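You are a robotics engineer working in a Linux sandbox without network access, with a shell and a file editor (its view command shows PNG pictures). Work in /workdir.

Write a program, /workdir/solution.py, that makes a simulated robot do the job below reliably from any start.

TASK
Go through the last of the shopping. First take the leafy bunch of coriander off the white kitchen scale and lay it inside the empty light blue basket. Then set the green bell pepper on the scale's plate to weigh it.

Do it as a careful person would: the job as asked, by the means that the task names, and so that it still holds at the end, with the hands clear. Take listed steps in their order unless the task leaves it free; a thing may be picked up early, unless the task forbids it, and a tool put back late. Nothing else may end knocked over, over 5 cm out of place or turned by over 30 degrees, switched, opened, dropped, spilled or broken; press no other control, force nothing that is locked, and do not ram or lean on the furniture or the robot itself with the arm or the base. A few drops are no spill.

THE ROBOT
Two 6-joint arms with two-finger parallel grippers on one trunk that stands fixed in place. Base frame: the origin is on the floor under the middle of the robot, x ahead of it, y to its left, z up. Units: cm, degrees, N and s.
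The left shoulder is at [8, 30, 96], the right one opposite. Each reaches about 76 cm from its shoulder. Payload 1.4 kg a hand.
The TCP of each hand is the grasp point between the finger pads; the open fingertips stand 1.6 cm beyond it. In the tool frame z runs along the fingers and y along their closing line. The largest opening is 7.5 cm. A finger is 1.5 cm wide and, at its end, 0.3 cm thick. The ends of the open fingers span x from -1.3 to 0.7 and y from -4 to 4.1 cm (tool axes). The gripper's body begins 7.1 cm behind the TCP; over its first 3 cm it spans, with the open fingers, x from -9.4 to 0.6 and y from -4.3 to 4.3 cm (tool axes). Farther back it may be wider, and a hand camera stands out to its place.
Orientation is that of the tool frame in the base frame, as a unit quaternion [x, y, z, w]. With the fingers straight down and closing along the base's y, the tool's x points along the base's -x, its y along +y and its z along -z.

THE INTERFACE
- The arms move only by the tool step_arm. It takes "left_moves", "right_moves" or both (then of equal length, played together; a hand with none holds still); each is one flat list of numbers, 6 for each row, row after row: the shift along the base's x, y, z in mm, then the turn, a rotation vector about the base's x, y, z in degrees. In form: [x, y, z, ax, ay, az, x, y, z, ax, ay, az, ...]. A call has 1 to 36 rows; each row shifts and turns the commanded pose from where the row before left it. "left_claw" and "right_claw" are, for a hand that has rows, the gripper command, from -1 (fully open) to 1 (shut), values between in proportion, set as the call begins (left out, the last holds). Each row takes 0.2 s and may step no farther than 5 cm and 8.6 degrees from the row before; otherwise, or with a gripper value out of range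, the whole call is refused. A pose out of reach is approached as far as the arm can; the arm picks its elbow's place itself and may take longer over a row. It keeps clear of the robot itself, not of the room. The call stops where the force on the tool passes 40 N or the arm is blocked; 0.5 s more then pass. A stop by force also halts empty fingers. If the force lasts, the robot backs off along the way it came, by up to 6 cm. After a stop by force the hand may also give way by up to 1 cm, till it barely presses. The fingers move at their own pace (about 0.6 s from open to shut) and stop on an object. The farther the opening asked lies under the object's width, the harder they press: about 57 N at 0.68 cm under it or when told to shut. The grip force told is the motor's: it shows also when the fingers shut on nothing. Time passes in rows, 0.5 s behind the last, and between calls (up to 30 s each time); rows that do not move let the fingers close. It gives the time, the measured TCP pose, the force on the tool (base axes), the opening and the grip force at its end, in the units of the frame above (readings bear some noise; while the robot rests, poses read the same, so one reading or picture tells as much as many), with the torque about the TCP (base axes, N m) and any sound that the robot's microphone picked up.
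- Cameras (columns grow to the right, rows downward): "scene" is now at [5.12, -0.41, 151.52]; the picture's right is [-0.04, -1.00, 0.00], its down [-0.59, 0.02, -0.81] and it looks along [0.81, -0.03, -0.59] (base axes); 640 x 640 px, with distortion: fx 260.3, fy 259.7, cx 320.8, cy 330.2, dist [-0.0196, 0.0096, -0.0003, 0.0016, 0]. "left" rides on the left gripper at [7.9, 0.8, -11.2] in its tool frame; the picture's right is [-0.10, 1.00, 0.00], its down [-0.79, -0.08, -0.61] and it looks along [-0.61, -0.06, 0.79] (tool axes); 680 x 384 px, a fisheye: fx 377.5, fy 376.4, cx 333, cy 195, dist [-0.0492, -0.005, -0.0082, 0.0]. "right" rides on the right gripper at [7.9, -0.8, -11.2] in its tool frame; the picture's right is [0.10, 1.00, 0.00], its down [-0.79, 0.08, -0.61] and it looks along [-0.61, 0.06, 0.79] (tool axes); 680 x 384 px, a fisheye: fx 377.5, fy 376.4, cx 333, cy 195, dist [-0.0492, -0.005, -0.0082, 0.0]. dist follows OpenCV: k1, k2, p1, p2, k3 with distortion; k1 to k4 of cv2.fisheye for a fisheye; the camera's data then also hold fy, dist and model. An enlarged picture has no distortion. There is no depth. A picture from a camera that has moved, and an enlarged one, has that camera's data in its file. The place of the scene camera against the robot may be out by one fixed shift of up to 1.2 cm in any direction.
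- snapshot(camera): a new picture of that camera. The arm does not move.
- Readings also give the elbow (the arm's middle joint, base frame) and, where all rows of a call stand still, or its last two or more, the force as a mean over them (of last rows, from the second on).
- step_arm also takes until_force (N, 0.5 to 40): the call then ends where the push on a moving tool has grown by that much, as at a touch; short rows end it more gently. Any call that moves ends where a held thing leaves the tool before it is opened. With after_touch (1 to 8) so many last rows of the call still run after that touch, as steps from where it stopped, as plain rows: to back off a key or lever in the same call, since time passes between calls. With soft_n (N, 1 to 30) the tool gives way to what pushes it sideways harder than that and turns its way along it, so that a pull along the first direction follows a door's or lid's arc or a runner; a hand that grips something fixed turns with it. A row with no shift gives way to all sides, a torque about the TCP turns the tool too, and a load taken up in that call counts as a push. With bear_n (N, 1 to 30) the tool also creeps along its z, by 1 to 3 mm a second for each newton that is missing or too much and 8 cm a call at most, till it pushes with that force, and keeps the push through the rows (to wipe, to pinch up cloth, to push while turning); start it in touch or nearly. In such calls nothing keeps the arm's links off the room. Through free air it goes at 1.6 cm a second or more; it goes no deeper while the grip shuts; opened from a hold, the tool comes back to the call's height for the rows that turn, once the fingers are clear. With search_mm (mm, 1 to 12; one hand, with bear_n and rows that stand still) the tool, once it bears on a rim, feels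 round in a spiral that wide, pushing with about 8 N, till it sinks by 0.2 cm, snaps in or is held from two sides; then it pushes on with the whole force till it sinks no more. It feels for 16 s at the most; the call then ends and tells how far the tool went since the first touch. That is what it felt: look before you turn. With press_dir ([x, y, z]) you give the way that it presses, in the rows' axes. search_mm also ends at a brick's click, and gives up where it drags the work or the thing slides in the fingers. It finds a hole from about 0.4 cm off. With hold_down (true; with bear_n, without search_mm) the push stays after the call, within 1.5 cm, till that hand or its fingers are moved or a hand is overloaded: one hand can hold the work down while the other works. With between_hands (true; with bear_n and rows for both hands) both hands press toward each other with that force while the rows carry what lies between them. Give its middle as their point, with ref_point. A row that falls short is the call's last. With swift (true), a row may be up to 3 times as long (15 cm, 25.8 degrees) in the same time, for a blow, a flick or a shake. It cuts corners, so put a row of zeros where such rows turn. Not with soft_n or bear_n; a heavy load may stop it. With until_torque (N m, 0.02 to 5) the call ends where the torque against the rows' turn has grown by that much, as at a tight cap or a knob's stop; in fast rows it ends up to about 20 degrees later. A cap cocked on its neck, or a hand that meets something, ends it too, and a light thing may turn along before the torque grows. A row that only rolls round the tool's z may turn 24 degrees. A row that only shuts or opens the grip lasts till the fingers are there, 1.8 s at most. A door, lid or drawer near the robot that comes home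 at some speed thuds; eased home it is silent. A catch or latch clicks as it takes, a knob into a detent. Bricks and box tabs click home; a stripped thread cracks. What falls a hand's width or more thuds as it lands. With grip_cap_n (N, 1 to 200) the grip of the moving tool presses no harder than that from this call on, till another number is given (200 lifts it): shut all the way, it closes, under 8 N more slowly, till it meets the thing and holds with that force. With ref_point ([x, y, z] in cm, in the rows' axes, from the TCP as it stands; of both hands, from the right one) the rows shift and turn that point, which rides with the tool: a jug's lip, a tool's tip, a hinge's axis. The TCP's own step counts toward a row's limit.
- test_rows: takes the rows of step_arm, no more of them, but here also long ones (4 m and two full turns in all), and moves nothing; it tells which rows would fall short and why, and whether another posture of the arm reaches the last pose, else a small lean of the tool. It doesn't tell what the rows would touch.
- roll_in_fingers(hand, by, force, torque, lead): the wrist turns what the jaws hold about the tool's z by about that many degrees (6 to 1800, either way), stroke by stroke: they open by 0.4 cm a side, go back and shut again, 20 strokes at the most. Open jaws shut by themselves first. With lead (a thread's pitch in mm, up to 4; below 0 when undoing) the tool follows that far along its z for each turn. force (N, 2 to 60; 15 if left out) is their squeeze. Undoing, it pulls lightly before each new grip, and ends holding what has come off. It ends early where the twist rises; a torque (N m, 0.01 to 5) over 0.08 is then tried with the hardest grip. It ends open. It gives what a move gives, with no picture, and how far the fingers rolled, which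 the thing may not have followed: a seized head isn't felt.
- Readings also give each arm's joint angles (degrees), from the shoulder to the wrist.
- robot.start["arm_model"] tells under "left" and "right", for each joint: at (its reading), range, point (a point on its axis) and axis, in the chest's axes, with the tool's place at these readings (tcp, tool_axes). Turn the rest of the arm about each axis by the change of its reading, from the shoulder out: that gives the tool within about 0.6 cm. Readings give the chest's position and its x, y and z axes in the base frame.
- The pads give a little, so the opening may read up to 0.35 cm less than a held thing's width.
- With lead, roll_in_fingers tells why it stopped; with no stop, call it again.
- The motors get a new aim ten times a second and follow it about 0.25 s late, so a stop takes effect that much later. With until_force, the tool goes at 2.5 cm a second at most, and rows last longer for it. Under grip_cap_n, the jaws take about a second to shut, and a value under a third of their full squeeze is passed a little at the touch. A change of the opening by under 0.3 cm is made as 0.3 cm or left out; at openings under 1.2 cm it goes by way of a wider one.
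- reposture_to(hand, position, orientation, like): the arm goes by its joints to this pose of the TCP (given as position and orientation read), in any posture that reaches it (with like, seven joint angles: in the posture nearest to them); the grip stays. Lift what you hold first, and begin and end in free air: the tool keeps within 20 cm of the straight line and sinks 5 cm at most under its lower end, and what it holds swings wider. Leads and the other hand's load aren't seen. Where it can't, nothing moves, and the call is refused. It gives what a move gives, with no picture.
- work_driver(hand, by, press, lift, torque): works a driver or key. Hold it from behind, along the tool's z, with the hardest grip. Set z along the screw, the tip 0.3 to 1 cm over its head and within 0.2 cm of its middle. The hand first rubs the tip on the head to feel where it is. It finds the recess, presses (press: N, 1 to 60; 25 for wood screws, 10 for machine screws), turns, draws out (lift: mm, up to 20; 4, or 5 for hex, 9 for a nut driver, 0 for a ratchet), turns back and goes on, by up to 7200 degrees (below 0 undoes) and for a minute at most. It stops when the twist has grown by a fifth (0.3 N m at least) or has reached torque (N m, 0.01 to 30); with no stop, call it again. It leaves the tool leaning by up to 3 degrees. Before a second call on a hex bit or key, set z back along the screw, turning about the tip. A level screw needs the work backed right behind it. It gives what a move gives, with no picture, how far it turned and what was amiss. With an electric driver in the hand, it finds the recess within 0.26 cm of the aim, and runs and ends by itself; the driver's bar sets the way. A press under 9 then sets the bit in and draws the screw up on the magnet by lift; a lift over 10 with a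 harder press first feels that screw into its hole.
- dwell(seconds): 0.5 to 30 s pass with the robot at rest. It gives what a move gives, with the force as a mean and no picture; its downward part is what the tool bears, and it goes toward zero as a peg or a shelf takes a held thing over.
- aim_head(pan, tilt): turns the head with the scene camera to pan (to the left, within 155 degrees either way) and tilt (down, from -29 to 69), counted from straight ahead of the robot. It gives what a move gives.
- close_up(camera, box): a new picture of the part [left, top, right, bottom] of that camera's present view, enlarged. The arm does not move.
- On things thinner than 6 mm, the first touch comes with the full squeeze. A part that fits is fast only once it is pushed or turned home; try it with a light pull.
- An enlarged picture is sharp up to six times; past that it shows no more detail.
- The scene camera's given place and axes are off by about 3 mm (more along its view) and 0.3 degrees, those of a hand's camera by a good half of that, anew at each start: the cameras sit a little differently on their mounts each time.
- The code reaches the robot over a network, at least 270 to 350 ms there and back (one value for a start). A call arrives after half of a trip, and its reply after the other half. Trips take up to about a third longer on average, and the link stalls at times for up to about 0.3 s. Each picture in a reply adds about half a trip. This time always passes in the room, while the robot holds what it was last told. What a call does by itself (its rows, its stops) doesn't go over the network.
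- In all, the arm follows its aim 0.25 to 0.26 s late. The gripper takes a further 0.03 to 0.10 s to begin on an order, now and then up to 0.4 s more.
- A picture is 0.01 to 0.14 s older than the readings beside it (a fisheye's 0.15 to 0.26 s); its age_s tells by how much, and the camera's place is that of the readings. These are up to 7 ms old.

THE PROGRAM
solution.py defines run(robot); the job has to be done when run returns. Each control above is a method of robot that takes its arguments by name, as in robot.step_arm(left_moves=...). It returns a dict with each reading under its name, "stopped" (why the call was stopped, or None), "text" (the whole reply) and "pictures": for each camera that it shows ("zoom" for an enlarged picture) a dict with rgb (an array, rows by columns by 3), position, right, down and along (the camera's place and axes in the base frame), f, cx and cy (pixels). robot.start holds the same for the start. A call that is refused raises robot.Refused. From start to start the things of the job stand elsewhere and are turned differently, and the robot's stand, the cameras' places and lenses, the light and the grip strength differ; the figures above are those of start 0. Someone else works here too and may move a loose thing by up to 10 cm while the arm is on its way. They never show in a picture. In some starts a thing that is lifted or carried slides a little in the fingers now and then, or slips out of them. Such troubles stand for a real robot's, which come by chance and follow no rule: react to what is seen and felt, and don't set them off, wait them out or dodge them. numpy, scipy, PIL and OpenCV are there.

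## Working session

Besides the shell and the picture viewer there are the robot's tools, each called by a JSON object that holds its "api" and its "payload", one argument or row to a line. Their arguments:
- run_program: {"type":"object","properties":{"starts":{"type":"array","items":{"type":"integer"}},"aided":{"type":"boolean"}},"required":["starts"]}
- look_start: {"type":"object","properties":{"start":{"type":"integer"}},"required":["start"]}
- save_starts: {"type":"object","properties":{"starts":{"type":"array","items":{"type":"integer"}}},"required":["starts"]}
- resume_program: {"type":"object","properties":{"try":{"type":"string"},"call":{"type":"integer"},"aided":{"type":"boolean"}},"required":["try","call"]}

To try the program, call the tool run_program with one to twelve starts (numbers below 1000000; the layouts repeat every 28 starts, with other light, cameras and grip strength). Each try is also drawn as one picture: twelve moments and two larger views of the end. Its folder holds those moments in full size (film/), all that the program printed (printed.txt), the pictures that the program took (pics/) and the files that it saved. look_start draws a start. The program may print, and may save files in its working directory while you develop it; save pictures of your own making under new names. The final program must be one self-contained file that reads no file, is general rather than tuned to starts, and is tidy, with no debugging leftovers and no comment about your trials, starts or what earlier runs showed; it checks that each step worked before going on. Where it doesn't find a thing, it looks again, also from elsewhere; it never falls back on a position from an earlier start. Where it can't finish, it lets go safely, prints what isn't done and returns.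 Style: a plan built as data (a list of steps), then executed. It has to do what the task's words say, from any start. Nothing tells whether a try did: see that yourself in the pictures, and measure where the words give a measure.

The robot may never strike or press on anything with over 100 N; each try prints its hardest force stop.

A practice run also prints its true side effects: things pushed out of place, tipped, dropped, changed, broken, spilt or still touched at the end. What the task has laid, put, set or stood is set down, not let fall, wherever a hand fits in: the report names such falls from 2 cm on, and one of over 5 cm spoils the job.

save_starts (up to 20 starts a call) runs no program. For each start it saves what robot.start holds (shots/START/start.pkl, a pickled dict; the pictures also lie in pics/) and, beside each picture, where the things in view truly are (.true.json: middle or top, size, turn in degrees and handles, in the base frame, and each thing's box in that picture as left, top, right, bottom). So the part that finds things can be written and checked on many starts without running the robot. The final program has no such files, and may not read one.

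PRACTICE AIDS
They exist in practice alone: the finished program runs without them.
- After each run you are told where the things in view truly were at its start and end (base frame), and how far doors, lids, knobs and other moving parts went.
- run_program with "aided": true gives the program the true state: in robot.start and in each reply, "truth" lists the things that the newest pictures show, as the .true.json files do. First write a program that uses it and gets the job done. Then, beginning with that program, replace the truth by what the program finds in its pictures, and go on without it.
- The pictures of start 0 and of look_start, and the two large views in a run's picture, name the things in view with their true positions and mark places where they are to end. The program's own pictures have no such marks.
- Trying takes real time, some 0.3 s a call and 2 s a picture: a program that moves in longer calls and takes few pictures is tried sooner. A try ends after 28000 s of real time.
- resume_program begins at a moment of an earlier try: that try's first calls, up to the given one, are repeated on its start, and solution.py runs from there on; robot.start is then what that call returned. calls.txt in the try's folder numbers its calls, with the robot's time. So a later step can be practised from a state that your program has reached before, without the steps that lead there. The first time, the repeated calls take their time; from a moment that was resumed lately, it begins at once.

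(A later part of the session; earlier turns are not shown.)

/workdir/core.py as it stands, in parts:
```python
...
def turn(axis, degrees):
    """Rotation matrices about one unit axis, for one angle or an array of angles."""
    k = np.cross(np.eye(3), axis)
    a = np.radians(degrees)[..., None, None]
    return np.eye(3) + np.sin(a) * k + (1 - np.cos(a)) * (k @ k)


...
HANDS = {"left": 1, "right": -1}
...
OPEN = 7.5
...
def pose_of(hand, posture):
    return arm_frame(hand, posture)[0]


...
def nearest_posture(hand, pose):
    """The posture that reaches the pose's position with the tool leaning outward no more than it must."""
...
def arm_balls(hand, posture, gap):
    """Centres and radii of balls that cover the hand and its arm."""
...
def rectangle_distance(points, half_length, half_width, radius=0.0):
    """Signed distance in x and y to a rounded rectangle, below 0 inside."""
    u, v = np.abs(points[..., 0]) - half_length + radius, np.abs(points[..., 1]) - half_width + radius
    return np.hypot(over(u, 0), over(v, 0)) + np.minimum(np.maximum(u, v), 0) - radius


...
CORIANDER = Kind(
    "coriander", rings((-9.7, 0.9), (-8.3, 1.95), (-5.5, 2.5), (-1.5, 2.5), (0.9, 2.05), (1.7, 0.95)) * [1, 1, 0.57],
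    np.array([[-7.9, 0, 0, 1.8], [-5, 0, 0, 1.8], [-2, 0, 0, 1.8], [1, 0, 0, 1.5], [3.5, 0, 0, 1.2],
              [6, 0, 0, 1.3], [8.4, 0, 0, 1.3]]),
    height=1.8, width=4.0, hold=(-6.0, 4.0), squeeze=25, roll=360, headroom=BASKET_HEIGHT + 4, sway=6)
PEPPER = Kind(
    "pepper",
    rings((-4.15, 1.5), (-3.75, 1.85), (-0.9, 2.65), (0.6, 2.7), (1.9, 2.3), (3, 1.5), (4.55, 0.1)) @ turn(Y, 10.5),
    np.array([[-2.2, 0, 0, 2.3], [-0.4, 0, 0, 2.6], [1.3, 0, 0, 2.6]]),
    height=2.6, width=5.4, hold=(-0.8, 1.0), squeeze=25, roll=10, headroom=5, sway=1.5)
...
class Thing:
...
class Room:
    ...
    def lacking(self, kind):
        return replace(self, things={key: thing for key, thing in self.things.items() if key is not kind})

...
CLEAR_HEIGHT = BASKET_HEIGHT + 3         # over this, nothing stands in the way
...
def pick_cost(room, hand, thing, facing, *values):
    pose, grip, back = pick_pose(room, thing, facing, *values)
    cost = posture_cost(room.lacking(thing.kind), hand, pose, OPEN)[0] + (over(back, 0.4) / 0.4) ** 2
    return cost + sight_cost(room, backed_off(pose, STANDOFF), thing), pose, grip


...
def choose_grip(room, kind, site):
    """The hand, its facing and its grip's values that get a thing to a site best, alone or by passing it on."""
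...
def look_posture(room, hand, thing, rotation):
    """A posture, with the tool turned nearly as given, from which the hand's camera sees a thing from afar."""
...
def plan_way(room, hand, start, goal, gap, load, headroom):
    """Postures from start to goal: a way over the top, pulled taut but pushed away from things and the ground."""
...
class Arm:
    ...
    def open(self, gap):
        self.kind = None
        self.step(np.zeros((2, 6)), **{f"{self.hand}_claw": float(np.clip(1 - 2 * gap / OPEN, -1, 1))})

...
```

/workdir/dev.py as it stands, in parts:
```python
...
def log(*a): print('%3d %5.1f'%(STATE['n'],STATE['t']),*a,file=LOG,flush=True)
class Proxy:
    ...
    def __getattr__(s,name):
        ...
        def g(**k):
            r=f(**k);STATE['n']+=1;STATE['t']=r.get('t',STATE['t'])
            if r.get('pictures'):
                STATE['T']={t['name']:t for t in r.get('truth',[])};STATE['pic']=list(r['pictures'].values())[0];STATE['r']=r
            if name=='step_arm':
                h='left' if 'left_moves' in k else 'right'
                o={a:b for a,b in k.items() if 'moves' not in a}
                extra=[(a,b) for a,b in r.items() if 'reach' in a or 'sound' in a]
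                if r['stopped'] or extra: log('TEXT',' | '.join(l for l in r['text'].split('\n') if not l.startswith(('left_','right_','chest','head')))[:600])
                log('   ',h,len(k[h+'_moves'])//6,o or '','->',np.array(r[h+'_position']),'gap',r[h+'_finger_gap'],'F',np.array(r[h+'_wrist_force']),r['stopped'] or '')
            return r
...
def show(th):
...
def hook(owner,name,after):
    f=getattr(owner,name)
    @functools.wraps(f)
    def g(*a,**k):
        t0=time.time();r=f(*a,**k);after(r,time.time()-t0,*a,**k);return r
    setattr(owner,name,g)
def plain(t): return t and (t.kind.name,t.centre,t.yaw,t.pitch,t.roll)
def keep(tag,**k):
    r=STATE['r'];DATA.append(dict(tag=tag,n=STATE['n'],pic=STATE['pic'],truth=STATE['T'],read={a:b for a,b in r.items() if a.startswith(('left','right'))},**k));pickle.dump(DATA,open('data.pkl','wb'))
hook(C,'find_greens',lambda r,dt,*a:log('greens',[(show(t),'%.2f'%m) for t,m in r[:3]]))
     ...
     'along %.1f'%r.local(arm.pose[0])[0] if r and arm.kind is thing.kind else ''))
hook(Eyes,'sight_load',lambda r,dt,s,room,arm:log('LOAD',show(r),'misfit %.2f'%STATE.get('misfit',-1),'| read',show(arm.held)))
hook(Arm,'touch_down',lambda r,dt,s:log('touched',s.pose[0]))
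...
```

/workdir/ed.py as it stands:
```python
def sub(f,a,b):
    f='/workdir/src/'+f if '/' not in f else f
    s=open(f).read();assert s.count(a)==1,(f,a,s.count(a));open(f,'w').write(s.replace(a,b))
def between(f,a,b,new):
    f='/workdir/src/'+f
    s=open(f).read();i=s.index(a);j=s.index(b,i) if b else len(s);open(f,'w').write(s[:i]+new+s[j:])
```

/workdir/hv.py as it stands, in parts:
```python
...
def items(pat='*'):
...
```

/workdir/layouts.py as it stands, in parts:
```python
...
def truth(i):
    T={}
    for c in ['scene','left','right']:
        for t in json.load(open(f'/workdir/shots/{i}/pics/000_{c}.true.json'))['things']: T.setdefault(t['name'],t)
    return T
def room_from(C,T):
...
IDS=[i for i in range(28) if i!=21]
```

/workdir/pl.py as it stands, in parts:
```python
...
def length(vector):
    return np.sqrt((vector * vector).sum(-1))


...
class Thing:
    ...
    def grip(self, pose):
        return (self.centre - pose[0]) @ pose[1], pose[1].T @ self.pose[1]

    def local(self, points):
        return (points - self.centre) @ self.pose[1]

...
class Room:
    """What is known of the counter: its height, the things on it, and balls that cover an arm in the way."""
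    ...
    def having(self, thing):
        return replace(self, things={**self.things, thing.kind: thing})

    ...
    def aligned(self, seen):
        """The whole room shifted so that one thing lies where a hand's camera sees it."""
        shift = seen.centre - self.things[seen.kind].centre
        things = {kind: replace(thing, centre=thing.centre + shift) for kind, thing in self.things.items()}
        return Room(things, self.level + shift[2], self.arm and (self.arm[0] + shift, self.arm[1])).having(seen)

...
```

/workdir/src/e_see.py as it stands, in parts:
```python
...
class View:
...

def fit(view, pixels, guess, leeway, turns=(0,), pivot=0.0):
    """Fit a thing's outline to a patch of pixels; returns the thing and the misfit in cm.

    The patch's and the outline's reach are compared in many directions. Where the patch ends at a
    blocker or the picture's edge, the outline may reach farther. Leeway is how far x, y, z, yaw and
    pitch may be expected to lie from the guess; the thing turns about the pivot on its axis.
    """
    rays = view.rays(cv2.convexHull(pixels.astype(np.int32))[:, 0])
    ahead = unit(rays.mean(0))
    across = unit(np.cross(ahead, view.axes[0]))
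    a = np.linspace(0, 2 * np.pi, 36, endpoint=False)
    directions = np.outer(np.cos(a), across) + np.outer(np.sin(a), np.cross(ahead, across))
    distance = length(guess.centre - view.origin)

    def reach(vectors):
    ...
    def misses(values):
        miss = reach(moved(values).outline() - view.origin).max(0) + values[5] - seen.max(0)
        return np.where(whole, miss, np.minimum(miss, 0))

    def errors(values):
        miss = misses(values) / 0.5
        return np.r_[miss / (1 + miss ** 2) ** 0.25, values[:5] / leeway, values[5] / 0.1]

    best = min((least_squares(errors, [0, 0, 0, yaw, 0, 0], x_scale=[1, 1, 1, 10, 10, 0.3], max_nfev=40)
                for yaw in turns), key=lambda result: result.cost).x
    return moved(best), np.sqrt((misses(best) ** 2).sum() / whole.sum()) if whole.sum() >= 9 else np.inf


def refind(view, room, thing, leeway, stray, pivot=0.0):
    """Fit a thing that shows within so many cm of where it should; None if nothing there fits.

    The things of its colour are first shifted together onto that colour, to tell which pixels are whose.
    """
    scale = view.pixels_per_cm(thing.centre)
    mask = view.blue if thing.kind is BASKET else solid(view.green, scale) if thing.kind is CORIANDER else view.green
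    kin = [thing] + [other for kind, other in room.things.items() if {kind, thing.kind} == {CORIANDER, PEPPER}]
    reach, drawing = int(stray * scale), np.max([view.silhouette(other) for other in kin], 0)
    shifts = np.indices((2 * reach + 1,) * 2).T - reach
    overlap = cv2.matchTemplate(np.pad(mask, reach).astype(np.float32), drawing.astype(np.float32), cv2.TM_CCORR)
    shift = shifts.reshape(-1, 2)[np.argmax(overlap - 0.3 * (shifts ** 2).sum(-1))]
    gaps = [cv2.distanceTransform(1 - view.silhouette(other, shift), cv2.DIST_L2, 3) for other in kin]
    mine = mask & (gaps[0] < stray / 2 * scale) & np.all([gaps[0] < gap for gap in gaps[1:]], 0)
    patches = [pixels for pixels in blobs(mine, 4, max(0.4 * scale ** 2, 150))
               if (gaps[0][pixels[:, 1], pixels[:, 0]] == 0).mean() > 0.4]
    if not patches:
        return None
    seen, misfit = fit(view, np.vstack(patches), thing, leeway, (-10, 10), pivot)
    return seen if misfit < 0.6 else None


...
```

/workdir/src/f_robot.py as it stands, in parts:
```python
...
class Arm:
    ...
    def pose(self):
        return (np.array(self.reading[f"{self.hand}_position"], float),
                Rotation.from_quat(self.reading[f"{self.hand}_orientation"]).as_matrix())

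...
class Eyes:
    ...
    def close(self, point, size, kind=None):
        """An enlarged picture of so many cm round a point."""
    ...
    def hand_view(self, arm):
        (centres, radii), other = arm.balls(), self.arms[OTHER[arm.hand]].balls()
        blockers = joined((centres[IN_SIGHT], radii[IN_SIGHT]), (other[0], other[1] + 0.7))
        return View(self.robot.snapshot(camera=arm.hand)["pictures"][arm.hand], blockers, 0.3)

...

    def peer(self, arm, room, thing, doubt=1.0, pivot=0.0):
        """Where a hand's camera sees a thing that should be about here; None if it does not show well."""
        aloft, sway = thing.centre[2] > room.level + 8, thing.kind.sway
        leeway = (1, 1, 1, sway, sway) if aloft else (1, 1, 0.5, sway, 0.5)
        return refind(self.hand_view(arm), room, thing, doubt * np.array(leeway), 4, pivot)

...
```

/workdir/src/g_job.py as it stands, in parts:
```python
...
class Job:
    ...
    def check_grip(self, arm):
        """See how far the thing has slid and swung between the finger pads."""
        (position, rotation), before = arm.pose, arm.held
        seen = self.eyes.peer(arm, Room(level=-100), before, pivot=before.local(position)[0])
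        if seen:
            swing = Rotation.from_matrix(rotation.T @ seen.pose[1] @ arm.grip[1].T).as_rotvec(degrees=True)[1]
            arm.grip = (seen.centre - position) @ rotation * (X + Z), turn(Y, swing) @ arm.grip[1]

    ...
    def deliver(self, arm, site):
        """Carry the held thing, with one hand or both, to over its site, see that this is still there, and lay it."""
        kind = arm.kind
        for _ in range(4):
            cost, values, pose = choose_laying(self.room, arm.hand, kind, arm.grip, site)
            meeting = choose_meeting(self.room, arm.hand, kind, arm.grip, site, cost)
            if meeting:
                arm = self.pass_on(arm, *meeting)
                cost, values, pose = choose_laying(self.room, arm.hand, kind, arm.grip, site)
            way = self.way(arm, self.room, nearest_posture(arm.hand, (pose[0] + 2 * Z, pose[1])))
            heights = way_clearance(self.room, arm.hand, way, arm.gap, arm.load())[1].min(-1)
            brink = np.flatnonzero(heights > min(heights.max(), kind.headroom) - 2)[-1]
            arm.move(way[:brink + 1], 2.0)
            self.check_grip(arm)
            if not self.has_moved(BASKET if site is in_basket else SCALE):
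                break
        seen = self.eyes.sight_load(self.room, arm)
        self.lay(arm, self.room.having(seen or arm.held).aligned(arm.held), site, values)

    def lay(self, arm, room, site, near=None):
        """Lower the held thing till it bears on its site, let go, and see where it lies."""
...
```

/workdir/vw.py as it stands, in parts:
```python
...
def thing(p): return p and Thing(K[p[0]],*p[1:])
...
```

```bash
cd /workdir && python3 - <<'E'
from ed import *
f='e_see.py'
sub(f,'turns=(0,), pivot=0.0):','turns=(0,), pivot=0.0, least=9):')
sub(f,'''    The patch's and the outline's reach are compared in many directions. Where the patch ends at a
    blocker or the picture's edge, the outline may reach farther. Leeway is how far x, y, z, yaw and
    pitch may be expected to lie from the guess; the thing turns about the pivot on its axis.
''','''    The patch's and the outline's reach are compared in 36 directions. Where the patch ends at a blocker,
    a deep shadow or the picture's edge, the outline may reach farther; least directions must be free of that.
    Leeway is how far x, y, z, yaw and pitch may lie from the guess, turning about the pivot on its axis.
''')
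sub(f,'np.sqrt((misses(best) ** 2).sum() / whole.sum()) if whole.sum() >= 9 else np.inf','np.sqrt((misses(best) ** 2).sum() / max(whole.sum(), 9)) if whole.sum() >= least else np.inf')
sub(f,'leeway, (-10, 10), pivot)','leeway, (-10, 10), pivot, least=0)')
f='f_robot.py'
between(f,'    def peer',None,'''    def peer(self, arm, room, thing, doubt=1.0):
        """Where a hand's camera sees a thing that should be about here; None if it isn't."""
        sway = thing.kind.sway
        leeway = (1.3, 1.3, 1.3, 3, 3) if thing.centre[2] > room.level + 8 else (1.3, 1.3, 0.8, sway, 0.5)
        return refind(self.hand_view(arm), room, thing, doubt * np.array(leeway), 4)

    def peer_at_load(self, arm):
        """Where a hand's camera sees what that hand holds."""
        held, sway = arm.held, arm.kind.sway
        return refind(self.hand_view(arm), Room(), held, (0.6, 0.6, 0.6, sway, sway), 4, held.local(arm.pose[0])[0])

    def sight_load(self, room, arm):
        """Where the head camera sees what a hand holds, which is not quite where the joints' readings put it."""
        held, sway = arm.held, arm.kind.sway
        return refind(self.close(held.centre, 40, held.kind), room, held, (1.5, 1.5, 0.7, sway, sway), 4)


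''')
f='g_job.py'
sub(f,'''        (position, rotation), before = arm.pose, arm.held
        seen = self.eyes.peer(arm, Room(level=-100), before, pivot=before.local(position)[0])
''','''        (position, rotation), seen = arm.pose, self.eyes.peer_at_load(arm)
''')
sub(f,'''        seen = self.eyes.sight_load(self.room, arm)
        self.lay(arm, self.room.having(seen or arm.held).aligned(arm.held), site, values)
''','''        # The hand may be elsewhere than read, or the thing elsewhere in the hand: each takes half the blame.
        seen, rotation = self.eyes.sight_load(self.room, arm) or arm.held, arm.pose[1]
        arm.grip = arm.grip[0] + (seen.centre - arm.held.centre) @ rotation / 2, rotation.T @ seen.pose[1]
        self.lay(arm, self.room.having(seen).aligned(arm.held), site, values)
''')
sub('/workdir/dev.py',"hook(Eyes,'sight_load'","hook(Eyes,'peer_at_load',lambda r,dt,s,arm:log('held',arm.hand,show(r),'misfit %.2f'%STATE.get('misfit',-1),'along %.1f'%r.local(arm.pose[0])[0] if r else 'guess '+show(arm.held)))\nhook(Eyes,'sight_load'")
sub('/workdir/dev.py',"def keep(tag,**k):\n    r=STATE['r'];","""FIRST={}
def moved():
    for name,t in STATE['T'].items():
        c=np.r_[t.get('centre',t.get('top'))[:2],t.get('yaw',0)/8]
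        if name not in('coriander bunch','green pepper','green bean') and 'handle' not in name and 'button' not in name and length(c-FIRST.setdefault(name,c))>0.5: log('MOVED',name,(c-FIRST[name])*[1,1,8]);FIRST[name]=c
def keep(tag,**k):
    r=STATE['r'];""")
sub('/workdir/dev.py',"STATE['r']=r\n","STATE['r']=r;moved()\n")
E
python3 build.py; export OMP_NUM_THREADS=1 OPENBLAS_NUM_THREADS=1; python3 t9.py '01[01]*' c 0.5 | sed 's/  */ /g;s/ (guess.*//' | grep " A "; python3 tsee.py | head -12; cat pl.py tplan.py layouts.py
```

```text
010:2 35 A | 0.27 [0.5 0.2 -0.7] y2 p-0 | 0.14 [0.5 0. -0.8] y2 p0 | 0.11 [0.5 0.3 -0.7] y2 p0
011:10 35 A | 1.12 None
011:10 37 A | 0.15 [0.1 0.2 1. ] y4 p-4 | 0.37 [-0.2 0.2 1.5] y4 p-4
011:12 36 A | 0.38 [-0.1 -0.1 0.6] y0 p-0 | 0.12 [-0.1 -0.2 1.2] y0 p-0 | 0.23 [-0.2 -0.1 1.2] y0 p-0
011:37 36 A | 0.15 [-0.6 -0. 0.2] y0 p2 | 0.15 [-0.2 -0.6 -0.7] y0 p2 | 0.15 [-0.5 -0.3 -0.6] y0 p2
011:41 38 A | 0.24 [0.3 0.4 -1.4] y-2 p0 | 0.11 [0.6 -0.1 -0.9] y-2 p0 | 0.13 [0.6 0.1 -0.6] y-2 p1
0 basket [-0.6 -0.5 -0.7] scale [-0.7  0.1  0. ] spots [54.9  2.3] [61.2 28.9]
      011 pepper [-0.8  0.   0.4] 0.14 roots 0.00
1 basket [ 1.1 -1.9 -0.7] scale [ 0.7 -1.2  0. ] spots [61.5  4.8] [76.8 16.9]
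      010 pepper [ 0.8 -1.  -1.9] 0.14 roots 0.00
      011 pepper [ 0.8 -1.  -1.2] 0.13 roots 0.00
2 basket [ 0.5  0.4 -0.3] scale [0.  0.9 0. ] spots [60.7 25.7] [62.  46.3]
      011 pepper [-0.2  1.3 -2.4] 0.13 roots 0.00
26 basket [-0.  -0.1 -0.5] scale [-0.   0.3  0. ] spots [49.   9.8] [53.1 24.9] [ 83.2 -52.7]
      011 pepper [-0.2  0.1 -1.4] 0.11 roots 0.00
27 basket [ 0.1 -0.4 -0.8] scale [0.  0.1 0. ] spots [50.5 14.4] [65.1 21.8]
      010 pepper [ 0.1 -0.3 -0.1] 0.11 roots 0.00
      010 coriander [ 0.2 -0.2  2.2] 0.20 roots 0.68
"""Lay the coriander from the kitchen scale in the light blue basket, then set the pepper on the scale.

The head camera finds the things by colour and known shape, a search over arm postures picks a
grip that suits both the pick and the place, and the hand's camera guides the last centimetres.
Units are cm, degrees and N in the base frame; a pose is a pair (position, rotation matrix).
"""
from dataclasses import dataclass, field, replace

import cv2
import numpy as np
from scipy.optimize import least_squares, minimize
from scipy.spatial.transform import Rotation

X, Y, Z = np.eye(3)


class Setback(Exception):
    """An attempt went wrong in a way that a fresh look and another attempt may mend."""


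def turn(axis, degrees):
    """Rotation matrices about one unit axis, for one angle or an array of angles."""
    k = np.cross(np.eye(3), axis)
    a = np.radians(degrees)[..., None, None]
    return np.eye(3) + np.sin(a) * k + (1 - np.cos(a)) * (k @ k)


def apply(rotation, vector):
    return (rotation @ np.asarray(vector, float)[..., None])[..., 0]


def spread(pose, points):
    """Points given in the frame of a pose (or of many poses), in the base frame."""
    return pose[0][..., None, :] + points @ np.swapaxes(pose[1], -1, -2)


def over(value, limit):
    return np.maximum(value - limit, 0)


def length(vector):
    return np.sqrt((vector * vector).sum(-1))


def unit(vector):
    return vector / length(vector)[..., None]


def wrapped(degrees, period=360):
    return (degrees + period / 2) % period - period / 2


def resample(values, along, at):
    """Rows of values, which lie at the distances along, interpolated at other distances."""
    return np.stack([np.interp(at, along, column) for column in values.T], -1)


# ---------------------------------------------------------------- the robot's arms

HANDS = {"left": 1, "right": -1}
OTHER = {"left": "right", "right": "left"}
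UPPER_ARM, FOREARM, FOREARM_KINK, WRIST = 26.4, 25.22, 13.76, 7.4
WRIST_TO_TCP = np.array([4.4, 0, 16.63])
CAMERA, CAMERA_AXIS = np.array([7.9, 0, -11.2]), np.array([-0.61, 0, 0.79])
OPEN = 7.5
DOWN = turn(Y, 180)
# A posture is (swing, shoulder, elbow, wrist pitch, wrist yaw, roll).
LOWEST = np.array([-100, -40, 22, -80, -70, -113])
HIGHEST = np.array([100, 95, 155, 85, 70, 113])

# Balls (x, y, z, radius) that cover a finger, from its inner face out, and the rest of the hand.
FINGER = np.array([
    [0.25, 0.2, 1.35, 0.25], [-0.85, 0.2, 1.35, 0.25], [0.2, 0.45, 0, 0.5], [-1.9, 0.45, 0, 0.5],
    [-0.1, 0.8, -2, 0.85], [-3.4, 0.8, -2, 0.8], [-0.5, 1.2, -4, 1.2], [-3, 1.2, -4, 1.2],
    [-5.6, 1.1, -4.2, 1.1], [-0.6, 2.2, -6.3, 1.3], [-3.2, 2.2, -6.3, 1.3], [-5.8, 2.2, -6.4, 1.3],
    [-8.3, 2.3, -6.5, 1.3]])
PALM = np.array([[x, y, -8.2, 1.3] for x in (-8.3, -4.4, -0.5) for y in (-3.2, 0, 3.2)])
HOUSING = np.array([
    [-4.4, 0, -11.5, 3.1], [-4.4, 0, -14.5, 3.1], [-4.4, 0, -17.5, 3.5], [-8, 1, -10.8, 1.7],
    [-8, -1, -10.8, 1.7], [0, 0, -12.5, 0.7], [1.8, 0, -12.4, 0.7], [3.6, 0, -12.4, 0.8], [5.4, 0, -12.3, 0.8],
    [8.6, 0.8, -12.2, 1.6], [8.6, -0.8, -12.2, 1.6]])
TIPS = slice(0, 8)
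IN_SIGHT = slice(0, 2 * len(FINGER) + len(PALM))
HAND = slice(0, IN_SIGHT.stop + len(HOUSING))


def arm_root(hand):
    return np.array([6.0, 30.0 * HANDS[hand], 96.0])


def arm_frame(hand, posture):
    """The tool's pose and the joints (shoulder, elbow, wrist, wrist motor) for postures."""
    swing, shoulder, elbow, pitch, yaw, roll = np.moveaxis(np.asarray(posture, float), -1, 0)
    plane = turn(Z, swing)
    wrist = plane @ turn(Y, shoulder + elbow + pitch - 180)
    joints = [arm_root(hand) + 2 * plane[..., 0]]
    joints.append(joints[-1] + UPPER_ARM * (plane @ turn(Y, shoulder))[..., 2])
    joints.append(joints[-1] + FOREARM * (plane @ turn(Y, shoulder + elbow - FOREARM_KINK))[..., 2])
    centre = joints[-1] - WRIST * wrist[..., 2]
    rotation = wrist @ turn(X, yaw) @ DOWN @ turn(Z, roll)
    return (centre + rotation @ WRIST_TO_TCP, rotation), joints + [centre + 4.5 * wrist[..., 0]]


def pose_of(hand, posture):
    return arm_frame(hand, posture)[0]


def posture_of(hand, pose):
    """The posture for tool poses, and how many cm the arm could still stretch (below 0: out of reach)."""
    position, rotation = pose
    centre = position - rotation @ WRIST_TO_TCP - arm_root(hand)
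    swing = np.degrees(np.arctan2(centre[..., 1], centre[..., 0]))
    tool = turn(Z, -swing) @ rotation
    tilt = np.arctan2(tool[..., 0, 2], -tool[..., 2, 2])
    yaw = np.arcsin(np.clip(tool[..., 1, 2], -1, 1))
    unrolled = np.stack([-np.cos(tilt), 0 * tilt, -np.sin(tilt)], -1)
    roll = np.arctan2(-(unrolled * tool[..., 1]).sum(-1), (unrolled * tool[..., 0]).sum(-1))
    out = length(centre[..., :2]) - 2 - WRIST * np.sin(tilt)
    up = centre[..., 2] + WRIST * np.cos(tilt)
    span = np.hypot(out, up)
    bend = np.arccos(np.clip((span ** 2 - UPPER_ARM ** 2 - FOREARM ** 2) / (2 * UPPER_ARM * FOREARM), -1, 1))
    shoulder = np.arctan2(out, up) - np.arctan2(FOREARM * np.sin(bend), UPPER_ARM + FOREARM * np.cos(bend))
    elbow = bend + np.radians(FOREARM_KINK)
    angles = np.degrees(np.stack([shoulder, elbow, np.pi - tilt - shoulder - elbow, yaw, roll], -1))
    return np.concatenate([swing[..., None], angles], -1), UPPER_ARM + FOREARM - span


def beyond_limits(posture, spare=0.0):
    return over(posture, HIGHEST - spare) + over(-posture, -LOWEST - spare)


def nearest_posture(hand, pose):
    """The posture that reaches the pose's position with the tool leaning outward no more than it must."""
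    position, rotation = pose
    outward = (position - arm_root(hand)) * [1, 1, 0]
    leans = np.arange(0, 70, 0.5)
    postures, slack = posture_of(hand, (position, turn(np.cross(outward, Z) / length(outward), leans) @ rotation))
    cost = beyond_limits(postures).sum(-1) + 10 * over(0, slack) + 0.01 * leans
    return np.clip(postures[np.argmin(cost)], LOWEST, HIGHEST)


def hand_balls(gap):
    """Balls that cover a hand, in the tool frame, the fingertips first."""
    finger = FINGER + [0, gap / 2, 0, 0]
    fingers = np.stack([finger, finger * [1, -1, 1, 1]], 1).reshape(-1, 4)
    return np.vstack([fingers, PALM, HOUSING])


def arm_balls(hand, posture, gap):
    """Centres and radii of balls that cover the hand and its arm."""
    pose, (shoulder, elbow, wrist, motor) = arm_frame(hand, posture)
    balls = hand_balls(gap)
    links = ([motor] + [wrist + (elbow - wrist) * k / 5 for k in range(6)]
             + [elbow + (shoulder - elbow) * k / 4 for k in range(1, 5)])
    radii = np.r_[balls[:, 3], 3.8, 5, np.full(len(links) - 2, 4.5)]
    return np.concatenate([spread(pose, balls[:, :3]), np.stack(links, -2)], -2), radii


# ---------------------------------------------------------------- the things

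COUNTER = 86.0
SCALE_HEIGHT, BASKET_HEIGHT, BASKET_FLOOR = 1.8, 13.0, 0.4
BASKET_HALF = np.array([10.8, 6.9])
SCALE_HALF = np.array([11.0, 8.5])
PLATE_MIDDLE = np.array([1.8, 0, SCALE_HEIGHT])
TARE_BUTTON = np.array([-8.6, -5.5, SCALE_HEIGHT])


def rings(*sections):
    """Points on circles round the x axis, each given as (x, radius)."""
    a = np.linspace(0, 2 * np.pi, 16, endpoint=False)
    return np.vstack([np.c_[np.full(len(a), x), r * np.cos(a), r * np.sin(a)] for x, r in sections])


def rounded_rectangle(half_length, half_width, radius, z):
    a = np.radians(np.arange(7.5, 360, 15))
    corners = np.sign(np.c_[np.cos(a), np.sin(a)]) * [half_length - radius, half_width - radius]
    return np.c_[corners + radius * np.c_[np.cos(a), np.sin(a)], np.full(len(a), z)]


def rectangle_distance(points, half_length, half_width, radius=0.0):
    """Signed distance in x and y to a rounded rectangle, below 0 inside."""
    u, v = np.abs(points[..., 0]) - half_length + radius, np.abs(points[..., 1]) - half_width + radius
    return np.hypot(over(u, 0), over(v, 0)) + np.minimum(np.maximum(u, v), 0) - radius


def ball_distance(points, balls):
    """From each point to the nearest of some balls (centres, radii)."""
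    centres, radii = balls
    squares = ((points ** 2).sum(-1)[..., None] + (centres ** 2).sum(-1)[..., None, :]
               - 2 * points @ np.swapaxes(centres, -1, -2))
    return (np.sqrt(over(squares, 0)) - radii).min(-1)


@dataclass(eq=False)
class Kind:
    """What a thing looks like, in its own frame: x runs along it, toward the roots or the stalk."""
    name: str
    outline: np.ndarray            # points whose hull is its coloured part
    balls: np.ndarray = None       # balls (x, y, z, radius) that cover it
    height: float = 0.0            # of its frame over what it lies on
    width: float = 0.0             # between the fingers
    hold: tuple = (0.0, 0.0)       # the stretch along it that may be gripped
    squeeze: float = 0.0
    roll: float = 0.0              # by how much it may be rolled and still lie quiet
    headroom: float = 0.0          # how high it is carried


CORIANDER = Kind(
    "coriander", rings((-9.7, 0.9), (-8.8, 2.1), (-5.5, 2.6), (-1.5, 2.5), (1.3, 1.9), (2.2, 1.1)),
    np.array([[-7.9, 0, 0, 1.8], [-5, 0, 0, 1.8], [-2, 0, 0, 1.8], [1, 0, 0, 1.5], [3.5, 0, 0, 1.2],
              [6, 0, 0, 1.3], [8.4, 0, 0, 1.3]]),
    height=1.8, width=4.0, hold=(-6.0, 4.0), squeeze=25, roll=360, headroom=BASKET_HEIGHT + 4)
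PEPPER = Kind(
    "pepper",
    rings((-4.2, 1.3), (-3.85, 1.75), (-0.9, 2.6), (1, 2.7), (2.2, 2.45), (3.15, 1.8), (4.6, 0.1)) @ turn(Y, 10.5),
    np.array([[-2.2, 0, 0, 2.3], [-0.4, 0, 0, 2.6], [1.3, 0, 0, 2.6]]),
    height=2.6, width=5.4, hold=(-0.8, 1.0), squeeze=25, roll=10, headroom=5)
BASKET = Kind(
    "basket", np.vstack([rounded_rectangle(14.7, 10.4, 5, z) for z in (12.1, BASKET_HEIGHT)]
                        + [rounded_rectangle(11.2, 7.3, 1.7, 0.2)]))
SCALE = Kind("scale", np.vstack([rounded_rectangle(*SCALE_HALF, 2, z) for z in (0, SCALE_HEIGHT)]))


@dataclass(eq=False)
class Thing:
    kind: Kind
    centre: np.ndarray
    yaw: float
    pitch: float = 0.0

    @classmethod
    def held(cls, kind, pose, grip):
        """The thing that a tool at a pose holds; a grip is the thing's pose in the tool frame."""
        x, y, z = pose[1] @ grip[1][:, 0]
        return cls(kind, pose[0] + pose[1] @ grip[0], np.degrees(np.arctan2(y, x)), -np.degrees(np.arcsin(z)))

    @property
    def pose(self):
        return self.centre, turn(Z, self.yaw) @ turn(Y, self.pitch)

    def grip(self, pose):
        return (self.centre - pose[0]) @ pose[1], pose[1].T @ self.pose[1]

    def local(self, points):
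        return (points - self.centre) @ self.pose[1]

    def point(self, local):
        return self.centre + apply(self.pose[1], local)

    def balls(self):
        return spread(self.pose, self.kind.balls[:, :3]), self.kind.balls[:, 3]

    def distance(self, points):
        """From points to the thing's surface; of the scale, only the button counts."""
        p = self.local(points)
        if self.kind is BASKET:
            rise = np.clip(p[..., 2] / BASKET_HEIGHT, 0, 1)
            side = rectangle_distance(p, 10.95 + 2 * rise, 7.05 + 1.9 * rise, 1.8 + 1.3 * rise)
            wall = np.hypot(side, over(p[..., 2], BASKET_HEIGHT - 0.2)) - 0.2
            rim = np.hypot(side - 1.3, p[..., 2] - BASKET_HEIGHT + 0.6) - 0.7
            return np.minimum(wall, rim)
        if self.kind is SCALE:
            return length(p - TARE_BUTTON) - 1.5
        ends = self.kind.balls[[0, -1], 0]
        p[..., 0] -= np.clip(p[..., 0], *ends)
        return length(p) - self.kind.balls[:, 3].max()


@dataclass(eq=False)
class Room:
    """What is known of the counter: its height, the things on it, and balls that cover an arm in the way."""
    things: dict = field(default_factory=dict)
    level: float = COUNTER
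    arm: tuple = None

    def having(self, thing):
        return replace(self, things={**self.things, thing.kind: thing})

    def lacking(self, kind):
        return replace(self, things={key: thing for key, thing in self.things.items() if key is not kind})

    def aligned(self, seen):
        """The whole room shifted so that one thing lies where a hand's camera sees it."""
        shift = seen.centre - self.things[seen.kind].centre
        things = {kind: replace(thing, centre=thing.centre + shift) for kind, thing in self.things.items()}
        return Room(things, self.level + shift[2], self.arm and (self.arm[0] + shift, self.arm[1])).having(seen)

    def ground(self, points):
        """Height of what lies under points: the counter, the scale or the basket's floor."""
        rise = np.zeros(points.shape[:-1])
        for kind, half, top in ((SCALE, SCALE_HALF + 0.5, SCALE_HEIGHT), (BASKET, BASKET_HALF, BASKET_FLOOR)):
            if kind in self.things:
                rise = np.maximum(rise, top - over(rectangle_distance(self.things[kind].local(points), *half), 0))
        return self.level + rise

    def clearance(self, points):
        """From points to the nearest thing that must not be touched."""
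        gaps = [thing.distance(points) for thing in self.things.values()]
        return np.min(gaps + [ball_distance(points, self.arm) if self.arm else np.full(points.shape[:-1], 50)], 0)

# ---------------------------------------------------------------- choosing grips

LET_GO = 1.8                             # by how much the fingers open to let go
STANDOFF = 6.0                           # from how far the hand closes in on a thing, and backs off
CLEAR_HEIGHT = BASKET_HEIGHT + 3         # over this, nothing stands in the way
HANDOVER_COST = 4.0
LAY_RANGES = [(-1, 1), (-1, 1), (-1, 1), (-180, 180), (-20, 20)]
MEETING_RANGES = [(-8, 15), (-25, 25), (15, 35), (-200, 200), (-25, 25), (-130, 130), (-130, 130)]


def search(cost, ranges, near=None, count=3000):
    """The least cost within the ranges and its values: random tries, of which ever fewer are improved on."""
    random, step = np.random.default_rng(0), 0.12
    low, high = np.array(ranges, float).T
    if near is not None:
        low, high = np.clip([near - 0.06 * (high - low), near + 0.06 * (high - low)], low, high)
        count, step = count // 4, 0.3
    best = random.uniform(low, high, (count, len(low)))
    best_cost = cost(*best.T)
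    for chains in (48, 24, 12, 6, 3, 1):
        keep = np.argsort(best_cost)[:chains]
        best, best_cost = best[keep], best_cost[keep]
        for _ in range(5):
            shape = (chains, count // 7 // chains + 1, len(low))
            moves = random.normal(size=shape) * (random.random(shape) < 3.5 / len(low))
            moves *= (high - low) * step * np.exp(0.7 * random.normal(size=shape[:2] + (1,)))
            moves[:, 0] = 0
            tries = np.clip(best[:, None] + moves, low, high)
            costs = cost(*tries.reshape(-1, len(low)).T).reshape(shape[:2])
            best, best_cost = tries[np.arange(chains), costs.argmin(1)], costs.min(1)
        step *= 0.65
    return best_cost[0], best[0]


def reach_cost(hand, pose, gap):
    """How near its limits an arm stands at tool poses, and the balls that cover it there."""
    posture, slack = posture_of(hand, pose)
    cost = ((beyond_limits(posture) ** 2).sum(-1) + (over(np.abs(posture[..., 5]), 103) / 8) ** 2
            + (over(posture[..., 3], 80) / 6) ** 2 + (posture[..., 4] / 50) ** 2
            + (over(1.5, slack) / 1.2) ** 2 + 60 * over(0.3, slack))
    return cost, arm_balls(hand, posture, gap)


def posture_cost(room, hand, pose, gap):
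    """How ill an arm stands at tool poses: near its limits, or near things."""
    cost, (centres, radii) = reach_cost(hand, pose, gap)
    clear = (room.clearance(centres) - radii).min(-1)
    above = (centres[..., 2] - room.ground(centres) - radii)[..., TIPS.stop:].min(-1)
    nearest = np.minimum(clear, above + 0.5)
    return cost + over(2.8, nearest) ** 2 + 20 * over(1, nearest) + (over(5, clear) / 3) ** 2


def sight_cost(room, pose, thing):
    """How nearly other things hide a thing's green part from the cameras of tools at poses."""
    camera = pose[0] + pose[1] @ CAMERA
    ends = spread(thing.pose, np.outer([thing.kind.outline[:, 0].min() + 2, 0], X))
    line = np.concatenate([ends + k * (camera[..., None, :] - ends) for k in np.linspace(0.3, 0.9, 7)], -2)
    return over(2.5, room.lacking(thing.kind).clearance(line).min(-1)) ** 2


def tip_height(room, pose, gap):
    """How high the lower fingertip is over what lies under it."""
    tips = hand_balls(gap)[TIPS]
    centres = spread(pose, tips[:, :3])
    return (centres[..., 2] - tips[:, 3] - room.ground(centres)).min(-1)


def backed_off(pose, distance):
    """A pose drawn back between the fingers' own line and straight up, square to their closing line."""
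    position, rotation = pose
    return position + distance * unit(Z - rotation[..., 2, 1, None] * rotation[..., 1] - rotation[..., 2]), rotation


def grip_ranges(kind):
    return [(-30, 30), (-65, 65), (-45, 45), kind.hold]


def grip_cost(skew, lean, bank, along):
    return (skew / 15) ** 2 + (lean / 35) ** 2 + (bank / 20) ** 2 + (along / 5) ** 2


def pick_pose(room, thing, facing, skew, lean, bank, along):
    """The tool's pose to grip a thing, the grip, and by how much the ground keeps the tool back.

    The tool faces either end, is skewed about the vertical, leans along the thing and banks round it.
    """
    centre, lying = thing.pose
    rotation = turn(Z, skew) @ lying @ turn(Z, facing) @ turn(X, bank) @ turn(Y, lean) @ DOWN
    core = centre + np.asarray(along)[..., None] * lying[..., 0]
    lacking = 0.35 - tip_height(room, (core, rotation), OPEN)
    back = np.maximum(lacking / np.maximum(-rotation[..., 2, 2], 0.2), -0.3)
    position = core - back[..., None] * rotation[..., 2]
    inverse = np.swapaxes(rotation, -1, -2)
    return (position, rotation), (apply(inverse, centre - position), inverse @ lying), back


def pick_cost(room, hand, thing, facing, *values):
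    pose, grip, back = pick_pose(room, thing, facing, *values)
    cost = posture_cost(room.lacking(thing.kind), hand, pose, OPEN) + (over(back, 0.4) / 0.4) ** 2
    return cost + sight_cost(room, backed_off(pose, STANDOFF), thing) + grip_cost(*values), pose, grip


def in_basket(room, kind, u, v, w):
    """A site gives a spot, a yaw and their cost for u, v and w between -1 and 1."""
    basket = room.things[BASKET]
    spot, yaw = np.stack([3 * u, 4 * v, 0 * u], -1), 180 * (w > 0) + 70 * (np.abs(w) - 0.5)
    outside = rectangle_distance(spread((spot, turn(Z, yaw)), kind.balls[:, :3]), *BASKET_HALF) + kind.balls[:, 3]
    return basket.point(spot), basket.yaw + yaw, 0.5 * (u ** 2 + v ** 2) + 15 * over(outside, 0).max(-1)


def on_plate(room, kind, u, v, w):
    spot = room.things[SCALE].point(PLATE_MIDDLE + np.stack([2 * u, 2 * v, 0 * u], -1))
    return spot, 200 * w, 4 * (u ** 2 + v ** 2)


def lay_cost(room, hand, kind, grip, site, u, v, w, roll, slope):
    """The cost of laying a gripped thing on a site, and the tool's pose to let go at."""
    room = room.lacking(kind)
    spot, yaw, cost = site(room, kind, u, v, w)
    spot[..., 2] = room.ground(spot) + kind.height
    lying = turn(Z, yaw) @ turn(Y, slope) @ turn(X, roll)
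    rotation = lying @ np.swapaxes(grip[1], -1, -2)
    position = spot - apply(rotation, grip[0])
    centres, radii = spread((spot, lying), kind.balls[:, :3]), kind.balls[:, 3]
    fall = np.maximum((room.ground(centres) + radii - centres[..., 2]).max(-1),
                      0.2 - tip_height(room, (position, rotation), kind.width + LET_GO))
    pose = position + fall[..., None] * Z, rotation
    clear = (room.clearance(centres + fall[..., None, None] * Z) - radii).min(-1)
    return (cost + posture_cost(room, hand, pose, kind.width + LET_GO) + (fall / 0.8) ** 2 + 10 * over(fall, 1.6)
            + (roll / kind.roll) ** 2 + (slope / 10) ** 2 + (over(1.2, clear) / 0.5) ** 2), pose


def meeting_cost(room, giver, kind, grip, taking, x, y, z, yaw, pitch, roll, bank):
    """The cost of passing a gripped thing on, high over the scale, and the giving tool's pose."""
    facing, lean, along = taking
    offered = Thing(kind, room.things[SCALE].centre + np.stack([x, y, z], -1), yaw, pitch)
    rotation = offered.pose[1] @ turn(X, roll) @ np.swapaxes(grip[1], -1, -2)
    pose = offered.centre - apply(rotation, grip[0]), rotation
    taken = pick_pose(room, offered, facing, 0, lean, bank, along)[0]
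    (giving, first), (taking, second), (nearing, third) = (
        reach_cost(hand, at, OPEN)
        for hand, at in ((giver, pose), (OTHER[giver], taken), (OTHER[giver], backed_off(taken, STANDOFF))))
    apart = (ball_distance(first[0], second) - first[1]).min(-1)
    low = np.min([(centres[..., 2] - radii)[..., HAND].min(-1) for centres, radii in (first, second, third)], 0)
    return (giving + (taking + nearing) / 2 + over(4.5, apart) ** 2 + over(room.level + CLEAR_HEIGHT, low) ** 2
            + (pitch / 20) ** 2 + ((z - 15) / 15) ** 2 + (over(0, x) / 8) ** 2 + (y / 25) ** 2), pose


@dataclass(eq=False)
class Route:
    """How a thing is taken: by which hand and grip and, if it is passed on, by which (facing, lean, along)."""
    cost: float
    hand: str
    facing: float
    grip: np.ndarray
    taking: tuple = None


def choose_route(room, kind, site):
    """The best way of getting a thing to a site: with one hand or, where that is clearly worse, with both."""
    thing, ways, routes = room.things[kind], [(hand, facing) for hand in HANDS for facing in (0, 180)], []
    for hand, facing in ways:
        def direct(*values):
            cost, _, grip = pick_cost(room, hand, thing, facing, *values[:4])
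            return cost + lay_cost(room, hand, kind, grip, site, *values[4:])[0]
        cost, values = search(direct, grip_ranges(kind) + LAY_RANGES[:3] + [(-60, 60), LAY_RANGES[4]])
        routes.append(Route(cost, hand, facing, values[:4]))
    if kind is not CORIANDER or min(route.cost for route in routes) < HANDOVER_COST + 1:
        return min(routes, key=lambda route: route.cost)
    takings = []
    for hand, facing in ways:
        def laying(lean, along, *values):
            grip = pick_pose(Room(level=0), thing, facing, 0, lean, 0, along)[1]
            return lay_cost(room, hand, kind, grip, site, *values)[0] + grip_cost(0, lean, 0, along)
        for stretch in ((kind.hold[0], -2.5), (0.5, kind.hold[1])):
            cost, values = search(laying, [(-45, 45), stretch] + LAY_RANGES[:3] + [(-60, 60), LAY_RANGES[4]])
            takings.append((cost, OTHER[hand], (facing, *values[:2])))
    for later, hand, taking in sorted(takings)[:4]:
        for facing in (0, 180):
            def passing(*values):
                cost, _, grip = pick_cost(room, hand, thing, facing, *values[:4])
                return cost + meeting_cost(room, hand, kind, grip, taking, *values[4:])[0]
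            cost, values = search(passing, grip_ranges(kind) + MEETING_RANGES)
            routes.append(Route(cost + later + HANDOVER_COST, hand, facing, values[:4], taking))
    return min(routes, key=lambda route: route.cost)

# ---------------------------------------------------------------- choosing ways

def look_posture(room, hand, thing, rotation, distance):
    """A posture, with the tool turned nearly as given, from which the hand's camera sees a thing from afar."""
    middle = thing.point(thing.kind.outline.mean(0))
    outward = unit((middle - arm_root(hand)) * [1, 1, 0])

    def pose(lean, *shift):
        leaning = turn(np.cross(outward, Z), lean) @ rotation
        return middle - apply(leaning, np.stack(shift, -1) + CAMERA + distance * CAMERA_AXIS), leaning

    def cost(lean, *shift):
        at = pose(lean, *shift)
        low = tip_height(room, at, OPEN)
        return (posture_cost(room, hand, at, OPEN) + sight_cost(room, at, thing) + (lean / 10) ** 2
                + (length(np.stack(shift, -1)) / 3) ** 2 + over(2 * thing.kind.height + 2, low) ** 2)

    return nearest_posture(hand, pose(*search(cost, [(-30, 30), (-8, 8), (-8, 8), (-3, 8)], count=700)[1]))


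def way_clearance(room, hand, postures, gap, load):
    """For each ball of the arm and its load (balls in the tool frame): how far from things, how high over the ground."""
    centres, radii = arm_balls(hand, postures, gap)
    centres = np.concatenate([spread(pose_of(hand, postures), load[:, :3]), centres], -2)
    radii = np.r_[load[:, 3], radii]
    above = centres[..., 2] - room.ground(centres) - radii
    return room.clearance(centres) - radii, above[..., :len(load) + HAND.stop]


def plan_way(room, hand, start, goal, gap, load, headroom):
    """Postures from start to goal: a way over the top, pulled taut but pushed away from things and the ground."""
    count, reach = 36, np.array([0.8, 0.8, 0.6, 0.4, 0.3, 0.25])

    def crowding(postures):
        clear, above = way_clearance(room, hand, postures, gap, load)
        return ((0.02 * over(5.5, clear) ** 4 + 10 * over(2, clear) ** 2).sum(-1) + (over(2, above) ** 2).sum(-1)
                + over(headroom, above.min(-1)) ** 2 / headroom)

    def cost(flat):
        inner = flat.reshape(-1, 6) / reach
        steps = np.diff(np.vstack([start, inner, goal]) * reach, axis=0)
        near = crowding(inner + 0.01 * np.vstack([np.zeros(6), np.diag(1 / reach)])[:, None])
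        slope = (near[1:] - near[0]).T / 0.01 + 2 * stiffness * (steps[:-1] - steps[1:])
        return near[0].sum() + stiffness * (steps ** 2).sum(), slope.ravel()

    def even(way, n):
        along = np.r_[0, np.cumsum(length(np.diff(way, axis=0) * reach) + 1e-6)]
        return resample(way, along, np.linspace(0, along[-1], n)), along[-1]

    def raised(posture):
        position, rotation = pose_of(hand, posture)
        rises = np.linspace(0, over(room.level + CLEAR_HEIGHT + 6, position[2]), 5)
        return [nearest_posture(hand, (position + rise * Z, rotation)) for rise in rises]

    way = np.array([start, *raised(start), *raised(goal)[::-1], goal])
    bounds = np.tile(np.c_[LOWEST * reach, HIGHEST * reach], (count - 2, 1))
    for _ in range(4):
        way, total = even(way, count)
        stiffness = 12 * count / max(total, 20)
        result = minimize(cost, (way[1:-1] * reach).ravel(), jac=True, method="L-BFGS-B", bounds=bounds,
                          options={"maxiter": 25})
        way[1:-1] = result.x.reshape(-1, 6) / reach
    return even(way, 4 * count)[0]

import pl as C, time, sys
from pl import *
from layouts import *
np.set_printoptions(precision=1,suppress=True,linewidth=220)
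for i in (map(int,sys.argv[1:]) if sys.argv[1:] else IDS):
    room=room_from(C,truth(i))
    if SCALE not in room.things: c=room.things[CORIANDER].centre;room.things[SCALE]=Thing(SCALE,np.r_[c[0]-2,c[1]-2.5,86],0)
    t0=time.time();r=choose_route(room,CORIANDER,in_basket);t1=time.time()
    th=room.things[CORIANDER]
    c1,pose,grip=pick_cost(room,r.hand,th,r.facing,*r.grip)
    s='%2d %5s %5.1f pick %.1f f%3d %s'%(i,r.hand,r.cost,c1,r.facing,r.grip);h=r.hand
    if r.taking:
        c2,v=search(lambda *v:meeting_cost(room,r.hand,CORIANDER,grip,r.taking,*v)[0],MEETING_RANGES)
        s+=' taking %s meet %.1f %s'%(np.array(r.taking),c2,v);h=OTHER[h]
        grip=pick_pose(Room(level=0),th,r.taking[0],0,r.taking[1],0,r.taking[2])[1]
    c3,v=search(lambda *v:lay_cost(room,h,CORIANDER,grip,in_basket,*v)[0],LAY_RANGES)
    print(s,'lay %.1f'%c3,v,'%.0fs'%(t1-t0),flush=True)
import json,numpy as np
def truth(i):
    T={}
    for c in ['scene','left','right']:
        for t in json.load(open(f'/workdir/shots/{i}/pics/000_{c}.true.json'))['things']: T.setdefault(t['name'],t)
    return T
def room_from(C,T):
    r=C.Room()
    cen=lambda t: np.array(t.get('centre',t.get('top')),float)
    for n,k in [('coriander bunch',C.CORIANDER),('green pepper',C.PEPPER)]:
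        if n in T: r.things[k]=C.Thing(k,cen(T[n]),T[n]['yaw'])
    if 'blue basket' in T: r.things[C.BASKET]=C.Thing(C.BASKET,np.r_[cen(T['blue basket'])[:2],86],T['blue basket']['yaw'])
    if 'kitchen scale pan' in T:
        t=T['kitchen scale pan'];a=np.radians(t['yaw']+90)
        r.things[C.SCALE]=C.Thing(C.SCALE,np.r_[cen(t)[:2]-1.8*np.array([np.cos(a),np.sin(a)]),86],t['yaw']+90)
    return r
IDS=[i for i in range(28) if i!=21]
```

```bash
cd /workdir && rm -f pl.py tplan.py tway.py t3.py && sed -i 's/r.things\[k\]=C.Thing(k,cen(T\[n\]),T\[n\]\[.yaw.\])/r=r.having(C.Thing(k,cen(T[n]),T[n]["yaw"]))/' layouts.py && python3 - <<'E'
s=open('/workdir/layouts.py').read()
s=s.replace("r.things[C.BASKET]=C.Thing(C.BASKET,np.r_[cen(T['blue basket'])[:2],86],T['blue basket']['yaw'])","r=r.having(C.Thing(C.BASKET,np.r_[cen(T['blue basket'])[:2],86],T['blue basket']['yaw']))")
s=s.replace("r.things[C.SCALE]=C.Thing(C.SCALE,np.r_[cen(t)[:2]-1.8*np.array([np.cos(a),np.sin(a)]),86],t['yaw']+90)","r=r.having(C.Thing(C.SCALE,np.r_[cen(t)[:2]-1.8*np.array([np.cos(a),np.sin(a)]),86],t['yaw']+90))")
open('/workdir/layouts.py','w').write(s)
E
cat > tp.py <<'E'
"""pepper step offline: clearance from the true clutter"""
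import core as C, time, sys
from core import *
from layouts import *
np.set_printoptions(precision=0,suppress=True,linewidth=220)
def clutter(T):
    j=np.array(T['measuring jug']['centre']) if 'measuring jug' in T else np.array(T['top left unit drawer']['centre'])+[-5.8,28.5,0]
    def box(p,c,yaw,h,top,r):
        q=(p-c)@turn(Z,yaw);s=rectangle_distance(q,*h,r);u=p[...,2]-top
        return np.where((s>0)&(u>0),np.hypot(s,u),np.maximum(s,u))
    return lambda p:np.stack([box(p,j,110,(8.65,6),100.5,6),box(p,j+[29,-18,0],FB,(10.5,6.9),93,2),box(p,j+[23,-112,0],0,(12,12),96,12)],-1)
FB=truth(10)['freezer box']['yaw']
if __name__=='__main__':
  for i in (map(int,sys.argv[1:]) if sys.argv[1:] else IDS):
    T=truth(i);room=room_from(C,T);cl=clutter(T)
    room=room.lacking(CORIANDER);th=room.things[PEPPER]
    hand,facing,v=choose_grip(room,PEPPER,on_plate)
    cost,pose,grip=pick_cost(room,hand,th,facing,*v);park=np.array([55.0*HANDS[hand],-15,85,70,0,0])
    look=look_posture(room,hand,th,pose[1]);way=plan_way(room,hand,park,look,OPEN,np.zeros((0,4)),CLEAR_HEIGHT)
    def m(P):
        c,r=arm_balls(hand,P,OPEN);return (cl(c)-r[:,None]).reshape(-1,3).min(0)
    print(i,hand,facing,np.array(v),'cost %.1f'%cost,'pep',th.centre[:2],'%.0f'%th.yaw,'look at',pose_of(hand,look)[0],'way',m(way),'look',m(look),'pick',m(nearest_posture(hand,pose)),flush=True)
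E
export OMP_NUM_THREADS=1 OPENBLAS_NUM_THREADS=1; (python3 tp.py 0 1 2 3 4 5 6 8 9 10 11 12 13 > /tmp/a.txt & python3 tp.py 14 15 16 17 18 19 20 22 23 24 25 26 27 > /tmp/b.txt; wait); cat /tmp/a.txt /tmp/b.txt | sed 's/\. / /g;s/\.\]/]/g;s/  */ /g'
```

```text
Traceback (most recent call last):
  File "/workdir/tp.py", line 12, in <module>
    FB=truth(10)['freezer box']['yaw']
       ~~~~~~~~~^^^^^^^^^^^^^^^
KeyError: 'freezer box'
Traceback (most recent call last):
  File "/workdir/tp.py", line 12, in <module>
    FB=truth(10)['freezer box']['yaw']
       ~~~~~~~~~^^^^^^^^^^^^^^^
KeyError: 'freezer box'
```

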